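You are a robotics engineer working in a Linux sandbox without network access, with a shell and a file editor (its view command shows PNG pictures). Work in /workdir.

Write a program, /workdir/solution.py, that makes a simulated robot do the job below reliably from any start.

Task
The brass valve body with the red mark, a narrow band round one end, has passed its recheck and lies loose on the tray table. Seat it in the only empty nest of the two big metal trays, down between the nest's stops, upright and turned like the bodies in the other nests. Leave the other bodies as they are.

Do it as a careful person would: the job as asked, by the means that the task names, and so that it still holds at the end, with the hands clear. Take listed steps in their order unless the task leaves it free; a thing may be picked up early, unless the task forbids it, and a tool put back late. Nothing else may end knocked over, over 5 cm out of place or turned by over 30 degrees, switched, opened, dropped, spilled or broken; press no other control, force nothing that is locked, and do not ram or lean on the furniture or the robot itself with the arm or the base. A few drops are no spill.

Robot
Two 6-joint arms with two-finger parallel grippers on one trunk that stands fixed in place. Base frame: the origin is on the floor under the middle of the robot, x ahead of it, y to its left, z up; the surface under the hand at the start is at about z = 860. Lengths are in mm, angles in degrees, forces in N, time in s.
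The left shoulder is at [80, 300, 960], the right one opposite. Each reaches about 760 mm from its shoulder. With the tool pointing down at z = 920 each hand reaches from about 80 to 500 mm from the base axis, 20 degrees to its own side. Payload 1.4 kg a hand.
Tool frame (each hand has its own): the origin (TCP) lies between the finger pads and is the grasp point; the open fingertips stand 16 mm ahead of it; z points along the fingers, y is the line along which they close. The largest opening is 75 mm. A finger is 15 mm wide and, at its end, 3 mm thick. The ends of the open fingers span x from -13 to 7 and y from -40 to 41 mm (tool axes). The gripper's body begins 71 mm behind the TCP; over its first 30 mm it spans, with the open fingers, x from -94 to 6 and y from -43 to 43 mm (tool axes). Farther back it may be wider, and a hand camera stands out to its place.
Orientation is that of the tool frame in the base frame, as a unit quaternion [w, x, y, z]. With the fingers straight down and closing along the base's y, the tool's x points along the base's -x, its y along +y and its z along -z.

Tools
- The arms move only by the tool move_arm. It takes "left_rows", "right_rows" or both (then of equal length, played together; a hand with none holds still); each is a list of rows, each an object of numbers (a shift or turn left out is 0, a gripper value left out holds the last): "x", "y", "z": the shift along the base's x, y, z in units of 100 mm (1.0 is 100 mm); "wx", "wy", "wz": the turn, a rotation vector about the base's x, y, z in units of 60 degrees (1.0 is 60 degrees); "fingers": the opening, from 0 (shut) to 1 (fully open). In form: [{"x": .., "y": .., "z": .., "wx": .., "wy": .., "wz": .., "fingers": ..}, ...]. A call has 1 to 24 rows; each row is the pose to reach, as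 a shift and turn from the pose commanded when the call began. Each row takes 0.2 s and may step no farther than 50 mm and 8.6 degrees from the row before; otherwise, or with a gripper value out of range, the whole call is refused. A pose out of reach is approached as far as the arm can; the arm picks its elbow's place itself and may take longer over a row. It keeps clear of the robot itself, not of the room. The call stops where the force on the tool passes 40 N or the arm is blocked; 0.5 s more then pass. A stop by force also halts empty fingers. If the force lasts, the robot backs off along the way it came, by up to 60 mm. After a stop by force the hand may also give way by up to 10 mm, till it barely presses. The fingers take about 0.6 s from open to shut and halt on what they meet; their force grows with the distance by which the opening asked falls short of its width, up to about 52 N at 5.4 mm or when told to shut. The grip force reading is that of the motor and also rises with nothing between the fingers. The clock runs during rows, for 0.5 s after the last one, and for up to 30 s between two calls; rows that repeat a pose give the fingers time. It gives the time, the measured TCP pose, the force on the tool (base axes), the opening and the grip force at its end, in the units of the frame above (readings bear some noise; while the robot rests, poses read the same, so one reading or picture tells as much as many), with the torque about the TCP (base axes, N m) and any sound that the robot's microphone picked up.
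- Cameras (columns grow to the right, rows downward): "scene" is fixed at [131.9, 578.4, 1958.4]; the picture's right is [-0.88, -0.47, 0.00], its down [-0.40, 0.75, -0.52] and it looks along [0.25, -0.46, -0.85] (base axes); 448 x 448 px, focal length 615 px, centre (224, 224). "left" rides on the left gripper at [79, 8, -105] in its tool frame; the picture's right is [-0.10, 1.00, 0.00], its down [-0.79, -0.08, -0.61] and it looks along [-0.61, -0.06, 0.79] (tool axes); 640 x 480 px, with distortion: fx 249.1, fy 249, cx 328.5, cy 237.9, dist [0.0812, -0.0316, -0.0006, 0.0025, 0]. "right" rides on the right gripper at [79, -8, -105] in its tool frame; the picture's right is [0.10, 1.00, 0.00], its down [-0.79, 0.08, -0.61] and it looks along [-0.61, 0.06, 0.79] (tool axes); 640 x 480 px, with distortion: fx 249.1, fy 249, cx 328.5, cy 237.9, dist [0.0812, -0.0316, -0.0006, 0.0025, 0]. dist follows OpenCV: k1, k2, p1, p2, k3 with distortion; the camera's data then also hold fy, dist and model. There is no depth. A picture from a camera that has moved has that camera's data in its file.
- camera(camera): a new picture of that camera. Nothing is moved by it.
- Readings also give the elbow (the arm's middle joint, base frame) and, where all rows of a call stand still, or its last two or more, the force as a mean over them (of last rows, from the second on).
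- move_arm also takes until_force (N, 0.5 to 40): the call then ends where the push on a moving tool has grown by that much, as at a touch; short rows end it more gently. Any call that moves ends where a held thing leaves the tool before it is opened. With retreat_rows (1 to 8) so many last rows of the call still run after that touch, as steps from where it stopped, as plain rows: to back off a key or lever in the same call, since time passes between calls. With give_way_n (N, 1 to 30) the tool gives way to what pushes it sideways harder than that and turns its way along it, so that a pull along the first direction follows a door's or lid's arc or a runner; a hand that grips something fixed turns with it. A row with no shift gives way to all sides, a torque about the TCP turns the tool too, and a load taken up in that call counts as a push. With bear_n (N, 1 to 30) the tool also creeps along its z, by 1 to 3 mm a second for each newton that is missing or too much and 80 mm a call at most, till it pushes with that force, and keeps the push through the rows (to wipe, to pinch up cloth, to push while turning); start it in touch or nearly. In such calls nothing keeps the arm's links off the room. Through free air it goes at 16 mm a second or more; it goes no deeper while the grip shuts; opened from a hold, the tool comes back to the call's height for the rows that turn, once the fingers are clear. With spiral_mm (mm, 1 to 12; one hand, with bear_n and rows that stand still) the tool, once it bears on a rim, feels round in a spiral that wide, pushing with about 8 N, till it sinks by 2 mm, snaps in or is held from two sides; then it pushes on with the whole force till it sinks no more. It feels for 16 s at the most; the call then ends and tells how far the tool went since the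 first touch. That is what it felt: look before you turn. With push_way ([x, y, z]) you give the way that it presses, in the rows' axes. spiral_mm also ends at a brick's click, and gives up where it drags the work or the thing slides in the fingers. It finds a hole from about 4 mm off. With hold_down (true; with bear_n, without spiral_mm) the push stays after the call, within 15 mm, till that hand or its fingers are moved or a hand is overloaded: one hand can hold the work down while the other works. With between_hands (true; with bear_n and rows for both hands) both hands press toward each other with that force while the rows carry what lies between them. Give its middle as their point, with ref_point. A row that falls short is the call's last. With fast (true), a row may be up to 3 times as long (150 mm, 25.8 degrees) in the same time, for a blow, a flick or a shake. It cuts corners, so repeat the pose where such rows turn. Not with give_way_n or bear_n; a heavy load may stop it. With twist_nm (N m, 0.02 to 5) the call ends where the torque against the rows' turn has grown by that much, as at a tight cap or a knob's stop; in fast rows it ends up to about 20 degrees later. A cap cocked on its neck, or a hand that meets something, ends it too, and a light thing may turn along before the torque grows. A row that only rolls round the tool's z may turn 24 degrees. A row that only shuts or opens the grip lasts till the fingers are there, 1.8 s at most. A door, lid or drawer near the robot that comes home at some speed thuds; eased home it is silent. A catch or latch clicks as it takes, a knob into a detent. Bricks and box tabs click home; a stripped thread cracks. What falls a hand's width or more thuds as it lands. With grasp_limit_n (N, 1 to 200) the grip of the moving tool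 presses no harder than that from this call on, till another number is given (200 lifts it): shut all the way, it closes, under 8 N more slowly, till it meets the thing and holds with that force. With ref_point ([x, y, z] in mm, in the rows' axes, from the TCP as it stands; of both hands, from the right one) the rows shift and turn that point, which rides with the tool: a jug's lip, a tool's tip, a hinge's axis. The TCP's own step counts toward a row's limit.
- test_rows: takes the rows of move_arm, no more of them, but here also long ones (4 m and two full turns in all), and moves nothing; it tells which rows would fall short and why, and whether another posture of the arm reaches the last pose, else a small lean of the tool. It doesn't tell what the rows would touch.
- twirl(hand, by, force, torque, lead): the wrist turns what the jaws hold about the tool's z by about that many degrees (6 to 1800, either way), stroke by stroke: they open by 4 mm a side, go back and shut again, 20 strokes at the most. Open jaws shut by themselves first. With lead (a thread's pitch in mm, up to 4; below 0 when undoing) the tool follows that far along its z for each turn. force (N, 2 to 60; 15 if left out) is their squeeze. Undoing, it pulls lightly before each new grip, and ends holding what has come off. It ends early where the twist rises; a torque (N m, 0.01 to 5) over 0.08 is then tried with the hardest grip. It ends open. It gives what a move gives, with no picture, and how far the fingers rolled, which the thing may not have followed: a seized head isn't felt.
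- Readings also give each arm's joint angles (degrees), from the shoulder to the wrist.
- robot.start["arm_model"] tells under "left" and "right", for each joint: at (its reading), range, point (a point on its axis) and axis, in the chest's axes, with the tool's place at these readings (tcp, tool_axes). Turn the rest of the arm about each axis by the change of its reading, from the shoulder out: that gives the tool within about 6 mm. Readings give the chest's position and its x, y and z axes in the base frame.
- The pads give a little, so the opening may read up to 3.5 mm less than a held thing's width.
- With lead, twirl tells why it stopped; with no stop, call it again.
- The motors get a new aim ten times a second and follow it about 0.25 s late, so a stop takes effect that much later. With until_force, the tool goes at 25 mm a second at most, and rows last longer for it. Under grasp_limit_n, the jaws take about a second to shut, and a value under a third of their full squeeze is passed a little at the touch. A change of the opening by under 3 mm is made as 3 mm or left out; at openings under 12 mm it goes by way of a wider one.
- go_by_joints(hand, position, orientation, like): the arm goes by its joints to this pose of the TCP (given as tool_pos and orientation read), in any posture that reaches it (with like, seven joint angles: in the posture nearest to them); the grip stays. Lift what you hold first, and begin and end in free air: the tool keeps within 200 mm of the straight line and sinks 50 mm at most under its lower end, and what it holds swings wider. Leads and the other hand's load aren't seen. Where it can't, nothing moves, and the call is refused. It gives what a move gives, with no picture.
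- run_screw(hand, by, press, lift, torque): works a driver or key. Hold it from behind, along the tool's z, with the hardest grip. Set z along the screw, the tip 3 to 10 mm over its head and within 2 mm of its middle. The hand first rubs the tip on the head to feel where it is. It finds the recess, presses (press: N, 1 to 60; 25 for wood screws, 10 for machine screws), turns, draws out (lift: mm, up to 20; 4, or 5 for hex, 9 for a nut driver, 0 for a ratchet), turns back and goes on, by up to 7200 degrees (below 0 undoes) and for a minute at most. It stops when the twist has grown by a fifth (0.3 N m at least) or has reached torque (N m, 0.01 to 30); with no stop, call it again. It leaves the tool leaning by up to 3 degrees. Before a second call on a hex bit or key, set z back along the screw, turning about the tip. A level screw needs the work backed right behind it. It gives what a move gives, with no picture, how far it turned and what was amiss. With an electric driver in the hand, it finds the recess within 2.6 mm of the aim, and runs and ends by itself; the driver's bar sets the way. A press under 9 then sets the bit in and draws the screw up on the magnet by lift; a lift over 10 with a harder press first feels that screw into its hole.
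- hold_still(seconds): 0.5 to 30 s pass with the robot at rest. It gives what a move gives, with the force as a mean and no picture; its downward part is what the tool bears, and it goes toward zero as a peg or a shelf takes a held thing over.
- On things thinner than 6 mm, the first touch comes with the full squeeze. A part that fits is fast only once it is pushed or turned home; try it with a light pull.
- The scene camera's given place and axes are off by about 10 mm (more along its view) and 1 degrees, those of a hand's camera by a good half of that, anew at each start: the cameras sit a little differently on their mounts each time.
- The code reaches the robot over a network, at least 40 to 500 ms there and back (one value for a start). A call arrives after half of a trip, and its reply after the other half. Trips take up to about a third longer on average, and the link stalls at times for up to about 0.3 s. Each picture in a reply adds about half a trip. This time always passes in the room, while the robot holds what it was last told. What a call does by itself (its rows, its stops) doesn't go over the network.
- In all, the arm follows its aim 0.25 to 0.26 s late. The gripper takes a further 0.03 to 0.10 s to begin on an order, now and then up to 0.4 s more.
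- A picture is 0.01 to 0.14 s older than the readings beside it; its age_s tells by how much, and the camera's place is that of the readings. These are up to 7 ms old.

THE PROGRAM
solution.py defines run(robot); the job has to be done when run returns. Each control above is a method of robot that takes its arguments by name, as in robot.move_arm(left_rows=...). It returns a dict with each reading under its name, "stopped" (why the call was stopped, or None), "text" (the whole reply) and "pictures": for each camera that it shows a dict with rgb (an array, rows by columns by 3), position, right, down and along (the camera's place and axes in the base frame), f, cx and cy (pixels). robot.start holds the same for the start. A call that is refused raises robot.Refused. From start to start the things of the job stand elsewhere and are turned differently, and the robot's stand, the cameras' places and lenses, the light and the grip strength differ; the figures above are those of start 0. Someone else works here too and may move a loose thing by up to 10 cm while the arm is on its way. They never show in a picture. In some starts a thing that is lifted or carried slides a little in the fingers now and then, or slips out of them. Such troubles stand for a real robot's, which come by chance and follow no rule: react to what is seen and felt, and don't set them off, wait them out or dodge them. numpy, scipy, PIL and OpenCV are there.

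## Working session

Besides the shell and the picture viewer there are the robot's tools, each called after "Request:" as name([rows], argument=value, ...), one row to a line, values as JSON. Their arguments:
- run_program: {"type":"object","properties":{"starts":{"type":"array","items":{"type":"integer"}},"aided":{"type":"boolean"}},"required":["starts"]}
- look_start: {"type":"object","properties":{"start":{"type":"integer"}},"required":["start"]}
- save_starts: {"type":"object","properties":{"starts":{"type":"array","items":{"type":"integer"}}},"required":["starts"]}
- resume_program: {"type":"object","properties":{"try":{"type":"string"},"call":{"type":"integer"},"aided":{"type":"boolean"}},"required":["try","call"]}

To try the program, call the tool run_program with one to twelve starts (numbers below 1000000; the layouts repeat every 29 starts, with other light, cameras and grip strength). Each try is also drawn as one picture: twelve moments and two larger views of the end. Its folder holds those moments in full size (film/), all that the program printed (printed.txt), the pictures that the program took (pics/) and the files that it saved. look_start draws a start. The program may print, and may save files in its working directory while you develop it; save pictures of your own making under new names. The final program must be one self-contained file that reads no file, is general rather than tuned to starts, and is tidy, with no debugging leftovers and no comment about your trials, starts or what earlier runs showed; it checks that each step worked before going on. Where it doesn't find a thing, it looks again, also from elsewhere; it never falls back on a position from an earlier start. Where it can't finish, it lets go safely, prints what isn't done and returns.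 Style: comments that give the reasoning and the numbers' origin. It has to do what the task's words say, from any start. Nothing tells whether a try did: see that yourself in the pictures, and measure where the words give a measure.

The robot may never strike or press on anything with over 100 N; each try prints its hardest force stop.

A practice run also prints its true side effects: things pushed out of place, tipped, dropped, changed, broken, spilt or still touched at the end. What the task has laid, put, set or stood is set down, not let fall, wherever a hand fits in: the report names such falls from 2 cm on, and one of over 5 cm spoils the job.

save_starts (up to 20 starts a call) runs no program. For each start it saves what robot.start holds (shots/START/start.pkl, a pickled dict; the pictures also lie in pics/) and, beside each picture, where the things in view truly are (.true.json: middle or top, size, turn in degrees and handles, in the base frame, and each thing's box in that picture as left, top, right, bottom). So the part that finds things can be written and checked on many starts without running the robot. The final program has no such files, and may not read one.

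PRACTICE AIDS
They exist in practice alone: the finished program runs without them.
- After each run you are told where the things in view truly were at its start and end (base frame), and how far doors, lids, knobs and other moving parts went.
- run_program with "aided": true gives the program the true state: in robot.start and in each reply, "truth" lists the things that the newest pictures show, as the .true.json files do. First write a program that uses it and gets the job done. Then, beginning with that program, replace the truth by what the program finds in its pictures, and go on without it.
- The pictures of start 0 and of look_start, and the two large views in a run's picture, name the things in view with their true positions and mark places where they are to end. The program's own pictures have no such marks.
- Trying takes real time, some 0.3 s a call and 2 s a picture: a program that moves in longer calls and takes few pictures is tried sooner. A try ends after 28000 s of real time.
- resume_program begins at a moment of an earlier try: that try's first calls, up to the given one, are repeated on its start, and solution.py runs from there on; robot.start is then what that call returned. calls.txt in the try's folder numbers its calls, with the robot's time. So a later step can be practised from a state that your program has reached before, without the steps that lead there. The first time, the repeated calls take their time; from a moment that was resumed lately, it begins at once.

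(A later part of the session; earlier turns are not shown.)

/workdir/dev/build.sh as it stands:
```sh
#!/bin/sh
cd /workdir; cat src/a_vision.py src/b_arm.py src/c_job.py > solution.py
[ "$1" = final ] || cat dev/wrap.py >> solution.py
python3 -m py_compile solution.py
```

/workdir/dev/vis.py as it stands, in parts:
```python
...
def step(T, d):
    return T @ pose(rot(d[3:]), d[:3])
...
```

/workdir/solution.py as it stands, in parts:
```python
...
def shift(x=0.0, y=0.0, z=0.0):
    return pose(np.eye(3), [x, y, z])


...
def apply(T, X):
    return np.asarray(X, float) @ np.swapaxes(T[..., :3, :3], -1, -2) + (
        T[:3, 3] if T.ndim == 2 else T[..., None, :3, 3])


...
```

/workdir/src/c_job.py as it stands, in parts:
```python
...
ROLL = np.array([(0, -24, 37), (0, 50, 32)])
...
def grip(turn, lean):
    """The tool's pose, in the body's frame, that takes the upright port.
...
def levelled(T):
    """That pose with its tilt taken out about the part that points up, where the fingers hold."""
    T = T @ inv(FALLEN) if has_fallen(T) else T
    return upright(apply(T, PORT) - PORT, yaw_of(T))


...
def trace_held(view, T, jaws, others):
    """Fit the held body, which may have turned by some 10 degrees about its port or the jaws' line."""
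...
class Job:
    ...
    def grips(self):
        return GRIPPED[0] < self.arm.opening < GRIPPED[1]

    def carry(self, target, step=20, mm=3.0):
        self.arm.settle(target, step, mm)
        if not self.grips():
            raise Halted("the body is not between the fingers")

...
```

```bash
cd /workdir; sed -n 895,1540p solution.py
```

```text
# ---------------------------------------------------------------- planning

CARRY = 22.0   # the body travels this low over the table, so that it stays upright if it slips
HOVER = 18.0   # and this low over the tray, 10 mm above the stops
GATE = 110.0   # it comes to the tray from this far in front of the first row
CLEAR = 145.0  # and is put aside this far in front of it, with room to roll 55 mm toward the tray
PORT = np.array([0, 0, 42.0])
# A body that has fallen over lies on its run and its port, and looks much like a standing one
# with port and branch swapped.  This is its pose in the frame of that look-alike.
FALLEN = upright([0, 0, 0], 180) @ turned_about(HUB, [-82, 0, 0])
# A push on its branch rolls it back.  It tips over by itself once the fingertips, 35 mm above
# the table, are 28 mm past the run.  These are their start, over the lying port, and their end.
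ROLL = np.array([(0, -24, 37), (0, 50, 32)])
FINGERTIP_Z = 2 * TUBE_Z + 6  # in a grip, the fingers stay 6 mm above the tubes
LEANS = np.array([25, 35, 42, 48, 52, 56, 60, 65, 70])
TURNS = np.arange(0, 360, 10)
# A body set down a little tipped drops level by itself (it topples at 45 degrees); that gives the
# hand more reach.
TIPS = np.array([0, 3, -3, 6, -6, 8, 10, -10, 12])
# The hand's lowest parts besides the fingers (tool frame): its camera, a cube of 25 mm, and its body.
UNDERSIDE = np.array([(79, -8, -105), (79, 8, -105), (-8, -35, -85), (-8, 35, -85), (-15, 0, -200)])
UNDERSIDE_RADIUS = 14.0

# One pick and set-down: the grip's turn against the body and its lean; spot is None for the nest.
Step = namedtuple("Step", "arm turn lean spot")


def grip(turn, lean):
    """The tool's pose, in the body's frame, that takes the upright port.

    The fingers' lowest corner is at (5, 16) in the tool's x, z.  A hand that leans far holds the
    port a little ahead of its grasp point, for reach.
    """
    turn, lean = np.broadcast_arrays(turn, lean)
    height = FINGERTIP_Z + 5 * np.sin(np.radians(lean)) + 16 * np.cos(np.radians(lean))
    back = np.clip(0.4 * (lean - 45), 0, 6)
    return upright([0, 0, 0], turn) @ leaning(np.stack([-back, 0 * back, height], -1), 0, lean)


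def lowest(T):
    """The height of the lowest point of a body at T."""
    ends = apply(T, [(38, 0, TUBE_Z), (-38, 0, TUBE_Z), (0, -38, TUBE_Z), PORT])
    return (ends[..., 2] - [TUBE_Z, TUBE_Z, TUBE_Z, 14]).min(-1)


def tipped(turn, tip):
    """A body's pose when it rests on z = 0, tipped about the jaws of a grip with that turn."""
    T = pose(euler("ZYZ", turn, -tip, -turn), [0, 0, 0])
    T[..., 2, 3] = -lowest(T)
    return T


def has_fallen(T):
    """Whether the branch points up rather than the port."""
    return tilt_of(T) > 55


def levelled(T):
    """That pose with its tilt taken out about the part that points up, where the fingers hold."""
    T = T @ inv(FALLEN) if has_fallen(T) else T
    return upright(apply(T, PORT) - PORT, yaw_of(T))


def raised(T, mm):
    return shift(z=mm) @ T


def front_of(nest, sites):
    """The frame of the row of nests nearest to the robot, with y toward the robot."""
    side = np.sign(inv(nest)[1, 3])
    row = max([0] + [side * PITCH[1] * j for _, j in sites])
    return levelled(nest) @ upright([0, side * row, 0], 90 - 90 * side)


def headroom(T, front):
    """How far the hand's underside, at tool poses T, is above the table, the tray or its bodies."""
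    X = apply(T, UNDERSIDE)
    out = apply(inv(front), X)[..., 1] - UNDERSIDE_RADIUS
    ground = np.select([out < 20, out < TRAY_MARGIN], [TRAY_Z + BODY_TOP, TRAY_Z], TABLE_Z)
    return (X[..., 2] - UNDERSIDE_RADIUS - ground).min(-1)


def effort(arm, T, front):
    """The cost of working at tool poses T: joints near their ends, or the hand near table or tray."""
    return np.maximum(arm.strain(T), arm.strain(raised(T, CARRY))) + tightness(headroom(T, front))


def plan(arms, body, nest, sites):
    """The first step of the cheapest chain of picks and set-downs that ends in the nest.

    A grip fixes the hand's azimuth against the body, so only few grips serve the nest.  The
    others bring the body to a spot on the table, in front of the tray, with another yaw.
    Each step costs 1 and the effort at its two ends; the first of arms is preferred.
    """
    front = front_of(nest, sites)
    columns = apply(inv(front) @ nest, [(*PITCH * site, 0) for site in [(0, 0), *sites]])[:, 0]
    spots = apply(front, [(x, y, TABLE_Z - TRAY_Z) for y in (150, 200, 240)
                          for x in np.linspace(columns.min(), columns.max(), 5)])
    places, yaw = np.vstack([levelled(body)[:3, 3], spots]), yaw_of(body)
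    grips = grip(TURNS, LEANS[:, None])
    # Axes: arm, lean, the grip's turn, then place and the body's yaw where they apply.
    at_places = upright(places, yaw) @ grips[:, :, None]
    by_azimuth = np.array([effort(arm, at_places, front) for arm in arms]) + LEANS[:, None, None] / 200
    count = np.arange(len(TURNS))
    there = by_azimuth[:, :, (count[:, None] + count) % len(TURNS)].swapaxes(-1, -2)
    at_nest = nest @ tipped(TURNS[:, None], TIPS) @ grips[:, :, None]
    seat = np.array([(effort(arm, at_nest, front) + (TIPS / 10) ** 2).min(-1) for arm in arms])
    rest = seat
    for _ in range(3):
        from_spot = (1 + there + rest[..., None, None]).min((0, 1, 2))[1:]
        via = (there[..., 1:, :] + from_spot).reshape(seat.shape + (-1,))
        rest = np.minimum(seat, via.min(-1))
    # Closing jaws right a body that leans along their line; the rest of its tilt would stay.
    kept_tilt = euler("Z", yaw + TURNS)[:, :, 0] @ body[:3, 2]
    total = there[..., 0, 0] + rest + (kept_tilt / 0.4) ** 2 + 0.5 * np.arange(len(arms))[:, None, None]
    best = np.unravel_index(total.argmin(), total.shape)
    if np.isinf(total[best]):
        raise Stuck("no grip brings the body from where it lies to the nest")
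    spot, turned = divmod(via[best].argmin(), len(TURNS))
    return Step(arms[best[0]], TURNS[best[2]], LEANS[best[1]],
                None if seat[best] <= rest[best] else upright(spots[spot], yaw + TURNS[turned]))


def plan_fallen(arms, body, front):
    """The easiest attitude for taking a fallen body aside or, where it has room, for rolling it."""
    ends = ROLL * [0, 1, 0] * has_room(body, front)
    poses = body @ pose(np.eye(3), ends)[:, None, None] @ grip(TURNS, LEANS[:, None])
    total = np.array([effort(arm, poses, front).max(0) + LEANS[:, None] / 100 + 0.5 * rank
                      for rank, arm in enumerate(arms)])
    # Jaws that close along the run take the branch however far the body has rolled.
    total += (not has_room(body, front)) * np.cos(np.radians(TURNS)) ** 2
    arm, lean, turn = np.unravel_index(total.argmin(), total.shape)
    if np.isinf(total.min()):
        raise Stuck("it has fallen over out of reach")
    return Step(arms[arm], TURNS[turn], LEANS[lean], body)


def has_room(body, front):
    """Whether a fallen body can be rolled without meeting the tray."""
    return (inv(front) @ body)[1, 3] > CLEAR - 25


def viewpoint(arm, point, azimuth=None, away=0):
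    """A pose from which the hand camera sees a point about 20 degrees clear of the fingers."""
    if azimuth is None:
        azimuth = np.degrees(np.arctan2(*(point - arm.base[:3, 3])[1::-1]))
    lean, extra, aside = (a.ravel() for a in np.meshgrid(
        [30, 40, 50], [0, 30, 60, 100, 150], [0, 15, -15, 30, -30, 60, -60]))
    back, heading = 20 + 2.5 * (lean - 30) + away + extra, np.radians(azimuth + aside)
    poses = leaning(point + np.c_[-back * np.cos(heading), -back * np.sin(heading), 110 + 0 * back],
                    azimuth + aside, lean)
    cost = arm.strain(poses) + (lean - 30) / 30 + extra / 60 + abs(aside) / 30
    return poses[cost.argmin()] if np.isfinite(cost.min()) else None


# ---------------------------------------------------------------- the job

BODY = Thing(MARKED_BODY, np.eye(4))
WEIGHT = 2.6        # the body's, in N
GRIPPED = (17, 36)  # openings that tell of the port (28 mm) or the branch (22 mm) between the fingers
# Right fits meet half or more of the edges that should show, wrong ones about a fifth.
FAIR_SUPPORT, FAIR_STEEL = 0.3, 0.6
# Support and overlap together: 1.3 and more for a right fit, up to 1.2 for a look-alike.
FAIR_SCORE, SURE_SCORE = 1.1, 1.45
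# How well the nest's pose is known (mm, degrees): from an overview, and once the arm has seen it.
ROUGHLY, CLOSELY = (15, 15, 10, 2.5, 2.5, 3), (6, 6, 4, 1.5, 1.5, 2)


def trace_body(view, T, others, spread):
    """Fit the body near T (in the camera); gives its pose and a score, which is 0 for a misfit."""
    stay = fit_edges(view, T, [BODY], others, (4, 3, 2, 2), np.divide(spread, 2))
    moved = fit_edges(view, fit_mask(view, T, [BODY], others, spread), [BODY], others, (5, 3, 2, 2))
    # Against the brass of the tray the wider search can stray, so it has to do clearly better.
    fit = moved if moved.support > stay.support + 0.07 else stay
    band = band_share(view, fit.pose, others)
    if fit.support < FAIR_SUPPORT or (band is not None and band < 0.05):
        return fit.pose, 0.0
    return fit.pose, fit.support + overlap(view, fit.pose, BODY, others)


def trace_held(view, T, jaws, others):
    """Fit the held body, which may have turned by some 10 degrees about its port or the jaws' line."""
    things, spread = [Thing(MARKED_BODY + [SEAM], np.eye(4))], (6, 6, 6, 6, 6, 8)
    starts = [T] + [T @ turned_about(PORT, 10 * (np.sin(a) * jaws + [0, 0, np.cos(a)]))
                    for a in np.arange(6) * np.pi / 3]
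    starts.append(fit_mask(view, T, things, others, (4, 4, 4, 5, 5, 6)))
    fits = [fit_edges(view, start, things, others, (6, 4, 3, 2), spread) for start in starts]
    best = max(fits, key=lambda fit: fit.support + 0.04 * (fit is fits[0]))
    return fit_edges(view, best.pose, things, others, (3, 2, 2), spread)


def body_guesses(view, places):
    """Poses that the body may have: it stands, or it has fallen, or it leans on a stop or an edge."""
    standing = body_candidates(view, places, 4)
    yield from standing
    # Rolled about its run, it lies at 82 degrees, balances at 45, or hangs over the tray's edge at 120.
    for roll in (-82, -45, -118):
        yield from body_candidates(view, places, 3, turned_about(HUB, [roll, 0, 0]))
    for T in standing[:2]:
        for rotvec in ((20, 0, 0), (-20, 0, 0), (0, 15, 0), (0, -15, 0)):
            yield T @ turned_about(BODY_MIDDLE, rotvec)


def trace_tray(view, T, sites, others, spread):
    """Fit the empty nest and its neighbours near T (in the camera)."""
    things, centres = tray_model(sites), PITCH * [(0, 0), *sites]

    def on_tray(X):
        return norm(X[:, None, :2] - centres, axis=2).min(1) < 50

    # From afar the brass leads to the nest; from among the bodies, only the stops do.
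    rough = fit_mask(view, T, things, others, spread, on_tray)
    fits = [fit_edges(view, rough, things, others, (5, 3, 2, 2))]
    fits += [fit_edges(view, start, things, others, (3, 3, 2, 2), (6, 6, 6, 2, 2, 2))
             for start in stop_shifts(view, T, things, others)]
    return max(fits, key=lambda fit: fit.support + 0.3 * fit.steel)


def is_seated(body, nest):
    """Level, on the nest's floor and within its 5 mm of play: so down between the stops."""
    T = inv(nest) @ body
    return (abs(T[:3, 3]) < [5.5, 5.5, 3.5]).all() and tilt_of(T) < 6 and abs(yaw_of(T)) < 8


class Job:
    def __init__(self, robot):
        self.robot = robot
        self.arms = [Arm(robot, side) for side in ("left", "right")]
        self.arm = None        # the arm at work; the other one is parked
        self.nest_seen = {}    # each arm's latest sighting of the nest
        self.sites = []        # the filled nests round it
        self.body = None       # where the body was last seen or left
        self.held = None       # its pose in the tool frame, while it is held

    # ---- moving

    def park(self, arm):
        """Up, then aside: out of the other arm's way and out of the scene camera's view of the table."""
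        side = np.sign(arm.base[1, 3])
        self.rise(arm)
        arm.move(leaning([300, 380 * side, TABLE_Z + 130], 18 * side, 15), step=40)

    def rise(self, arm):
        """Draw the empty hand up and back, to pass above the bodies."""
        tool = arm.tool()
        lift = TRAY_Z + BODY_TOP + 40 - tool[2, 3]
        if lift > 10:
            azimuth, _, lean = attitude(tool)
            arm.move(pose(np.eye(3), euler("Z", azimuth) @ [-lift * lean / 70, 0, lift]) @ tool, step=15)

    def use(self, arm):
        if self.arm not in (None, arm):
            self.park(self.arm)
        self.arm = arm

    def go_look(self, arm, point, azimuth=None, away=0):
        """Take a picture of a point with that arm; None if it cannot get a view."""
        target = viewpoint(arm, point, azimuth, away)
        if target is None:
            return None
        self.use(arm)
        self.rise(arm)
        arm.move(target, step=40)
        return arm.look()

    def arms_for(self, point):
        """The arms, the nearer one first; the one at work stays first unless it is much farther."""
        return sorted(self.arms, key=lambda arm: norm(arm.base[:3, 3] - point) - 150 * (arm is self.arm))

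    def scene(self):
        """A new picture from the scene camera, with the arms out of the way."""
        self.use(None)
        return View(self.robot.camera(camera="scene")["pictures"]["scene"])

    # ---- the nest

    def nest(self):
        """The nest as the arm at work has seen it, or else as the other one has."""
        arm = self.arm if self.arm in self.nest_seen else next(iter(self.nest_seen))
        return arm.seen(self.nest_seen[arm])

    def front(self):
        return front_of(self.nest(), self.sites)

    def tray_in(self, view):
        return placed(inv(view.pose) @ self.nest(), tray_model(self.sites))

    def note_nest(self, T):
        self.nest_seen[self.arm] = self.arm.calibrate(T, TRAY_Z, doubt=0.4)

    def survey(self, arm, guess, sites):
        """Look at a supposed nest from close by; true if its stops are there and nothing is in it."""
        looked = self.go_look(arm, guess[:3, 3], away=70)
        if looked is None:
            return False
        view, hand = looked
        # Scene camera and arm may disagree by half a nest's pitch, so start from several places.
        fits = [trace_tray(view, inv(view.pose) @ guess @ shift(x, y), sites, hand, ROUGHLY)
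                for x, y in ((0, 0), (35, 0), (-35, 0), (0, 30), (0, -30))]
        best = max(fits, key=lambda fit: fit.support + fit.steel)
        nest = view.pose @ best.pose
        if best.support < FAIR_SUPPORT or best.steel < FAIR_STEEL or not floor_is_bare(view, nest):
            return False
        self.sites = filled_sites(view, nest)
        self.note_nest(fit_edges(view, best.pose, tray_model(self.sites), hand, (2, 2)).pose)
        return True

    def overviews(self):
        """Pictures to search in: by turns the scene camera's, and a hand's from high over the table."""
        for x, y in ((480, 150), (480, -150), (350, 120), (350, -120), (480, 350), (480, -350)):
            yield self.scene()
            self.use(self.arms_for([x, y, 0])[0])
            self.arm.move(leaning([x, y, TABLE_Z + 230], 0, 35), step=40)
            yield self.arm.look()[0]

    def find_nest(self):
        for arm in self.arms:
            self.park(arm)
        for view in self.overviews():
            for guess in nest_candidates(view):
                if self.survey(self.arms_for(guess[:3, 3])[0], guess, filled_sites(view, guess)):
                    return
        raise Stuck("no empty nest was found")

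    # ---- the loose body

    def free_places(self, middle, reach):
        """Points round middle where a loose body could stand: on the table, or on the tray by the nest."""
        span = np.arange(-reach, reach + 1, 5.0)
        X = np.stack(np.meshgrid(span + middle[0], span + middle[1], TABLE_Z), -1).reshape(-1, 3)
        X[:, 2] = self.level_at(X)
        by_nest = self.near_nest(X, 90) & self.near_nest(middle, 130) & ~self.is_taken(X)
        return X[np.where(X[:, 2] == TRAY_Z, by_nest, self.ahead(X) < TABLE_MARGIN)]

    def ahead(self, X):
        """How far in front of the first row of nests points lie."""
        return apply(inv(self.front()), X)[..., 1]

    def level_at(self, X):
        """The height at which a body rests there; on the table, its tubes keep it from the tray's edge."""
        return np.where(self.ahead(X) < TRAY_MARGIN + TUBE_Z, TRAY_Z, TABLE_Z)

    def near_nest(self, X, mm):
        return norm(apply(inv(self.nest()), X)[..., :2], axis=-1) < mm

    def is_taken(self, X):
        """Whether points lie at one of the bodies that must be left alone."""
        return norm(apply(inv(self.nest()), X)[..., None, :2] - PITCH * self.sites, axis=-1).min(-1) < 35

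    def leads(self):
        """Points where the body may be, likeliest first."""
        if self.body is not None:
            yield self.body[:3, 3]
        for view in self.overviews():
            places = self.free_places([450, 0, 0], 400)
            for _ in range(2):
                for guess in body_candidates(view, places, 1):
                    yield guess[:3, 3]
                    places = places[norm(places - guess[:3, 3], axis=1) > 70]
        yield self.nest()[:3, 3]

    def spot_body(self, arm, point, azimuth=None, away=0, guesses=()):
        """Look at a point; gives the pose, in the camera, of the marked body round there, or None."""
        looked = self.go_look(arm, point, azimuth, away)
        if looked is None:
            return None
        view, hand = looked
        others = hand + self.tray_in(view)
        best, best_score = None, FAIR_SCORE
        for guess in chain(guesses, body_guesses(view, self.free_places(point, 150))):
            T, score = trace_body(view, inv(view.pose) @ guess, others, (10, 10, 10, 3, 3, 10))
            if score > best_score and not self.is_taken((view.pose @ T)[:3, 3]):
                best, best_score = T, score
            if best_score > SURE_SCORE:
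                break
        return best

    def note_body(self, T):
        """The pose of a body seen at T in the camera; one that lies on the table calibrates the arm."""
        arm = self.arm
        body = arm.camera() @ T
        if tilt_of(body) > 10 or self.ahead(body[:3, 3]) < TRAY_MARGIN + 30:
            return body
        return levelled(arm.seen(arm.calibrate(T, TABLE_Z, doubt=1.2)))

    def plan(self, body):
        arms = self.arms_for(body[:3, 3])
        if has_fallen(body):
            return plan_fallen(arms, levelled(body), self.front())
        return plan(arms, body, levelled(self.nest()), self.sites)

    def find_body(self):
        """Find the body; gives the next step, once the arm for that step has seen it from close by."""
        for point in self.leads():
            for _ in range(4):
                # From well back, the picture also takes in a body that was moved by 100 mm.
                T = self.spot_body(self.arms_for(point)[0], point, away=90)
                if T is None:
                    break
                body = self.note_body(T)
                point, step = body[:3, 3], self.plan(body)
                if step.spot is None and step.arm not in self.nest_seen:
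                    if not self.survey(step.arm, self.nest(), self.sites):
                        raise Stuck("the other arm cannot see the nest")
                T = self.spot_body(step.arm, point, yaw_of(levelled(body)) + step.turn, guesses=[body])
                if T is not None and near(self.arm.camera() @ T, body, 45, 30):
                    self.body = self.note_body(T)
                    step = self.plan(self.body)
                    if step.arm is self.arm and (step.spot is not None or self.arm in self.nest_seen):
                        return step
        raise Stuck("it was not found on the table")

    # ---- holding

    def check_body(self):
        """Get a closer fix on the body from a new picture; false if it is no longer there."""
        view, hand = self.arm.look()
        others = hand + self.tray_in(view)
        T, score = trace_body(view, inv(view.pose) @ self.body, others, (4, 4, 4, 2, 2, 4))
        if not score or not near(view.pose @ T, self.body, 15, 12):
            return False
        self.body = self.note_body(T)
        return True

    def approach(self, step):
        """Bring the open fingers round the part that points up; false if the body is no longer there."""
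        # On a fallen body they must also clear the port, which lies 8 mm higher than the tubes.
        hold = raised(grip(step.turn, step.lean), 8 * has_fallen(self.body))
        for height in (30, 0, 0, 0):
            self.arm.settle(raised(levelled(self.body) @ hold, height), step=15 if height else 8)
            if not self.check_body():
                return False
            if near(self.arm.tool(), levelled(self.body) @ hold, 3, 3):
                break
        return True

    def roll_upright(self, step):
        """Push a fallen body's branch with the shut fingers, so that it rolls over its run and stands."""
        arm, attitude_only = self.arm, grip(step.turn, step.lean)
        tip = apply(attitude_only, [5, 0, 16])
        start, end = (levelled(self.body) @ shift(*point - tip) @ attitude_only for point in ROLL)
        arm.move(raised(start, 25), step=10)
        arm.set_fingers(0)
        arm.settle(start, step=8, mm=1.5)
        arm.move(end, step=8, free=False)
        self.rise(arm)
        arm.set_fingers(1)

    def pick(self):
        """Shut the fingers and lift the body."""
        arm = self.arm
        # Closing draws it to the middle between the fingers.
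        self.held = inv(arm.tool()) @ self.body
        self.held[1, 3] -= apply(inv(arm.tool()) @ levelled(self.body), PORT)[1]
        arm.set_fingers(0)
        arm.bear(WEIGHT)
        self.carry(raised(arm.tool(), CARRY), step=8)
        self.check_hold()

    def grips(self):
        return GRIPPED[0] < self.arm.opening < GRIPPED[1]

    def carry(self, target, step=20, mm=3.0):
        self.arm.settle(target, step, mm)
        if not self.grips():
            raise Halted("the body is not between the fingers")

    def check_hold(self, with_nest=False):
        """Measure how the body sits in the fingers now and, if asked, where the nest is."""
        arm = self.arm
        view, hand = arm.look()
        others = hand + self.tray_in(view)
        T, support, _ = trace_held(view, inv(arm.mount) @ self.held, self.held[1, :3], others)
        if support < FAIR_SUPPORT:
            raise Halted("the body is not seen in the fingers")
        self.held = arm.mount @ T
        if with_nest:
            others = hand + placed(T, [BODY])
            fit = trace_tray(view, inv(view.pose) @ self.nest(), self.sites, others, CLOSELY)
            if fit.support < FAIR_SUPPORT:
                raise Halted("the nest is not seen")
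            self.note_nest(fit.pose)

    def resting_pose(self, place):
        """The tool's pose that rests the held body on a place, tipped no more than the arm needs."""
        turn = attitude(inv(self.held))[0]
        poses = place @ tipped(turn, TIPS) @ inv(self.held)
        cost = effort(self.arm, poses, self.front()) + (TIPS / 10) ** 2
        return poses[cost.argmin()] if np.isfinite(cost.min()) else None

    def touch_down(self, target):
        """Lower the body, and hand its weight over to what it stands on.

        Going too deep would bend the soft wrist and slide the body, so the last steps are short.
        """
        for height in (10, 6, 3):
            if self.arm.tool()[2, 3] > target[2, 3] + height + 2:
                self.arm.move(raised(target, height), step=6)
        for _ in range(2):
            if self.arm.tool()[2, 3] > target[2, 3] + 1:
                self.arm.move(raised(target, -1), step=6, free=False)
        self.arm.bear(-0.5)

    def release(self):
        """Open the fingers and draw them clear."""
        arm = self.arm
        body = arm.tool() @ self.held
        self.body = upright([*body[:2, 3], self.level_at(body[:3, 3])], yaw_of(body))
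        arm.bear(0.0)
        arm.set_fingers(1)
        self.held = None
        self.rise(arm)

    def outside(self, tool, distance):
        """That tool pose, drawn straight out till the held body is so far in front of the first row."""
        short = distance - self.ahead((tool @ self.held)[:3, 3])
        return shift(*self.front()[:3, 1] * max(short, 0)) @ tool

    def set_down(self, spot=None):
        """Put the held body on the table: at spot, or else wherever it is clear of the tray."""
        arm = self.arm
        self.carry(self.outside(arm.tool(), CLEAR if spot is None else GATE))
        body = arm.tool() @ self.held
        target = None if spot is None else self.resting_pose(spot)
        if target is None and not has_fallen(body):
            target = self.resting_pose(upright([*body[:2, 3], TABLE_Z], yaw_of(body)))
        if target is None:
            # It cannot be levelled, so it goes down as it is held.
            depth = min(lowest(body) - TABLE_Z, headroom(arm.tool(), self.front()) - 3)
            target = raised(arm.tool(), -depth)
        self.carry(raised(target, CARRY))
        self.touch_down(target)
        self.release()

    def centre_in_nest(self):
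        """Slide the lowered body toward the nest's middle; true if it is down between the stops."""
        for may_slide in (True, True, False):
            self.check_hold(with_nest=True)
            T = inv(self.nest()) @ self.arm.tool() @ self.held
            # On top of a stop it would be 8 mm up.
            down, miss = lowest(T) < 3.5, T[:2, 3]
            if not (may_slide and down and norm(miss) > 2.2):
                return down and norm(miss) < 4 and abs(yaw_of(T)) < 6
            self.arm.move(shift(*self.nest()[:3, :2] @ -miss) @ self.arm.tool(), step=6, free=False)

    def seat(self):
        """Lower the held body into the nest and let go; where that fails, set it on the table."""
        arm, target = self.arm, self.resting_pose(self.nest())
        if target is None:
            return self.set_down()
        self.carry(self.outside(raised(target, HOVER), GATE))
        self.check_hold(with_nest=True)
        for _ in range(8):
            target = self.resting_pose(self.nest())
            if target is None:
                break
            # Half of the nest's play is allowed here; the rest is for the way down.
            miss = offset(raised(target, HOVER) @ self.held, arm.tool() @ self.held)
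            if norm(miss[:2]) < 2.2 and abs(miss[2]) < 8 and norm(miss[3:]) < 3:
                self.touch_down(target)
                if self.centre_in_nest():
                    return self.release()
                arm.bear(WEIGHT)
                arm.move(raised(arm.tool(), 10), step=8)
            self.carry(raised(target, HOVER), step=15, mm=2)
            self.check_hold(with_nest=True)
        return self.set_down()

    def empty_hand(self):
        """After a halt: set down what is still held, or open fingers that have lost it."""
        if self.held is not None and self.grips():
            self.set_down()
        elif self.held is not None:
            self.release()
        elif self.arm is not None and self.arm.opening < FULL_OPENING - 5:
            self.rise(self.arm)
            self.arm.set_fingers(1)

    def sits_in_nest(self):
        """Whether the body was left at the nest, and a new picture shows it seated."""
        if self.body is None or not self.near_nest(self.body[:3, 3], 30):
            return False
        point = self.nest()[:3, 3]
        looked = self.go_look(self.arms_for(point)[0], point)
        if looked is None:
            return False
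        view, hand = looked
        nest, body = inv(view.pose) @ self.nest(), inv(view.pose) @ self.body
        tray = trace_tray(view, nest, self.sites, hand + placed(body, [BODY]), CLOSELY)
        others = hand + placed(tray.pose, tray_model(self.sites))
        T, score = trace_body(view, tray.pose, others, (4, 4, 4, 3, 3, 5))
        return tray.support > FAIR_SUPPORT and score > 0 and is_seated(T, tray.pose)

    def take_step(self):
        """Find the body, and bring it one step nearer to being seated."""
        step = self.find_body()
        if not self.approach(step):
            return
        if not has_fallen(self.body):
            self.pick()
            if step.spot is None:
                self.seat()
            else:
                self.set_down(step.spot)
        elif has_room(step.spot, self.front()):
            self.roll_upright(step)
        else:
            self.pick()
            self.set_down()

    def do(self):
        """Each round begins by looking, so a slip or a body that was moved only costs another round."""
        for _ in range(25):
            try:
                self.empty_hand()
                if not self.nest_seen:
                    self.find_nest()
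                if self.sits_in_nest():
                    return
                self.take_step()
            except Halted as halt:
                print("Starting over:", halt)
        raise Stuck("it would not go into the nest")

    def finish(self):
        """Leave the hands empty and clear."""
        self.empty_hand()
        self.use(None)


def run(robot):
    job = Job(robot)
    try:
        job.do()
        print("The marked body is seated in the nest.")
    except (Stuck, Halted, robot.Refused) as trouble:
        print("Not done: the marked body is not seated;", trouble)
    try:
        job.finish()
    except (Halted, robot.Refused) as trouble:
        print("Not done: the hands are not clear;", trouble)
```

```bash
cd /workdir; cp solution.py dev/solution_v020.py
python3 - <<'E'
p='src/c_job.py'
s=open(p).read()
def rep(a,b):
    global s
    assert s.count(a)==1,(a,s.count(a))
    s=s.replace(a,b)
rep("PORT = np.array([0, 0, 42.0])\n","PORT = np.array([0, 0, 42.0])  # in the upright port's thread, where the pads hold it\n")
rep("""        arm, attitude_only = self.arm, grip(step.turn, step.lean)
        tip = apply(attitude_only, [5, 0, 16])
        start, end = (levelled(self.body) @ shift(*point - tip) @ attitude_only for point in ROLL)
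""","""        arm, tool = self.arm, grip(step.turn, step.lean)
        # The hand leans as for a grip, shifted so that its fingertips follow ROLL.
        tip = apply(tool, [5, 0, 16])
        start, end = (levelled(self.body) @ shift(*point - tip) @ tool for point in ROLL)
""")
rep("""    def grips(self):
""","""    def grips(self):
        \"\"\"Whether the fingers have halted on the body.\"\"\"
""")
rep("""    def carry(self, target, step=20, mm=3.0):
""","""    def carry(self, target, step=20, mm=3.0):
        \"\"\"Move with the body, and check that it is still held.\"\"\"
""")
rep("""        T, support, _ = trace_held(view, inv(arm.mount) @ self.held, self.held[1, :3], others)
""","""        jaws = self.held[1, :3]  # the tool's y, in the body's frame
        T, support, _ = trace_held(view, inv(arm.mount) @ self.held, jaws, others)
""")
open(p,'w').write(s)
E
dev/build.sh final; diff dev/solution_v020.py solution.py; grep -n -i -E "start [0-9]|trial|debug|truth|open\(|pickle|imwrite" solution.py; cat runs/020_start120/calls.txt | sed -n 15,45p | cut -c1-200
```

```text
903c903
< PORT = np.array([0, 0, 42.0])
---
> PORT = np.array([0, 0, 42.0])  # in the upright port's thread, where the pads hold it
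1335,1337c1335,1338
<         arm, attitude_only = self.arm, grip(step.turn, step.lean)
<         tip = apply(attitude_only, [5, 0, 16])
<         start, end = (levelled(self.body) @ shift(*point - tip) @ attitude_only for point in ROLL)
---
>         arm, tool = self.arm, grip(step.turn, step.lean)
>         # The hand leans as for a grip, shifted so that its fingertips follow ROLL.
>         tip = apply(tool, [5, 0, 16])
>         start, end = (levelled(self.body) @ shift(*point - tip) @ tool for point in ROLL)
1356a1358
>         """Whether the fingers have halted on the body."""
1359a1362
>         """Move with the body, and check that it is still held."""
1369c1372,1373
<         T, support, _ = trace_held(view, inv(arm.mount) @ self.held, self.held[1, :3], others)
---
>         jaws = self.held[1, :3]  # the tool's y, in the body's frame
>         T, support, _ = trace_held(view, inv(arm.mount) @ self.held, jaws, others)
15 43.9 s camera
16 47.5 s move_arm
17 47.8 s camera
18 51.0 s move_arm
19 52.5 s move_arm
20 54.6 s move_arm
21 54.9 s camera
22 57.5 s move_arm
23 61.6 s move_arm
24 63.1 s move_arm
25 64.8 s move_arm
26 66.6 s move_arm
27 68.5 s move_arm
28 69.0 s camera
29 72.9 s move_arm
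30 73.3 s camera
31 77.0 s move_arm
32 77.4 s camera
33 80.6 s move_arm
34 81.0 s camera
35 83.6 s move_arm
36 85.1 s move_arm
37 87.2 s move_arm
38 87.6 s camera
39 92.9 s move_arm
40 94.4 s move_arm
41 96.1 s move_arm
42 97.6 s move_arm
43 100.3 s move_arm
44 100.7 s camera
45 105.5 s move_arm
```

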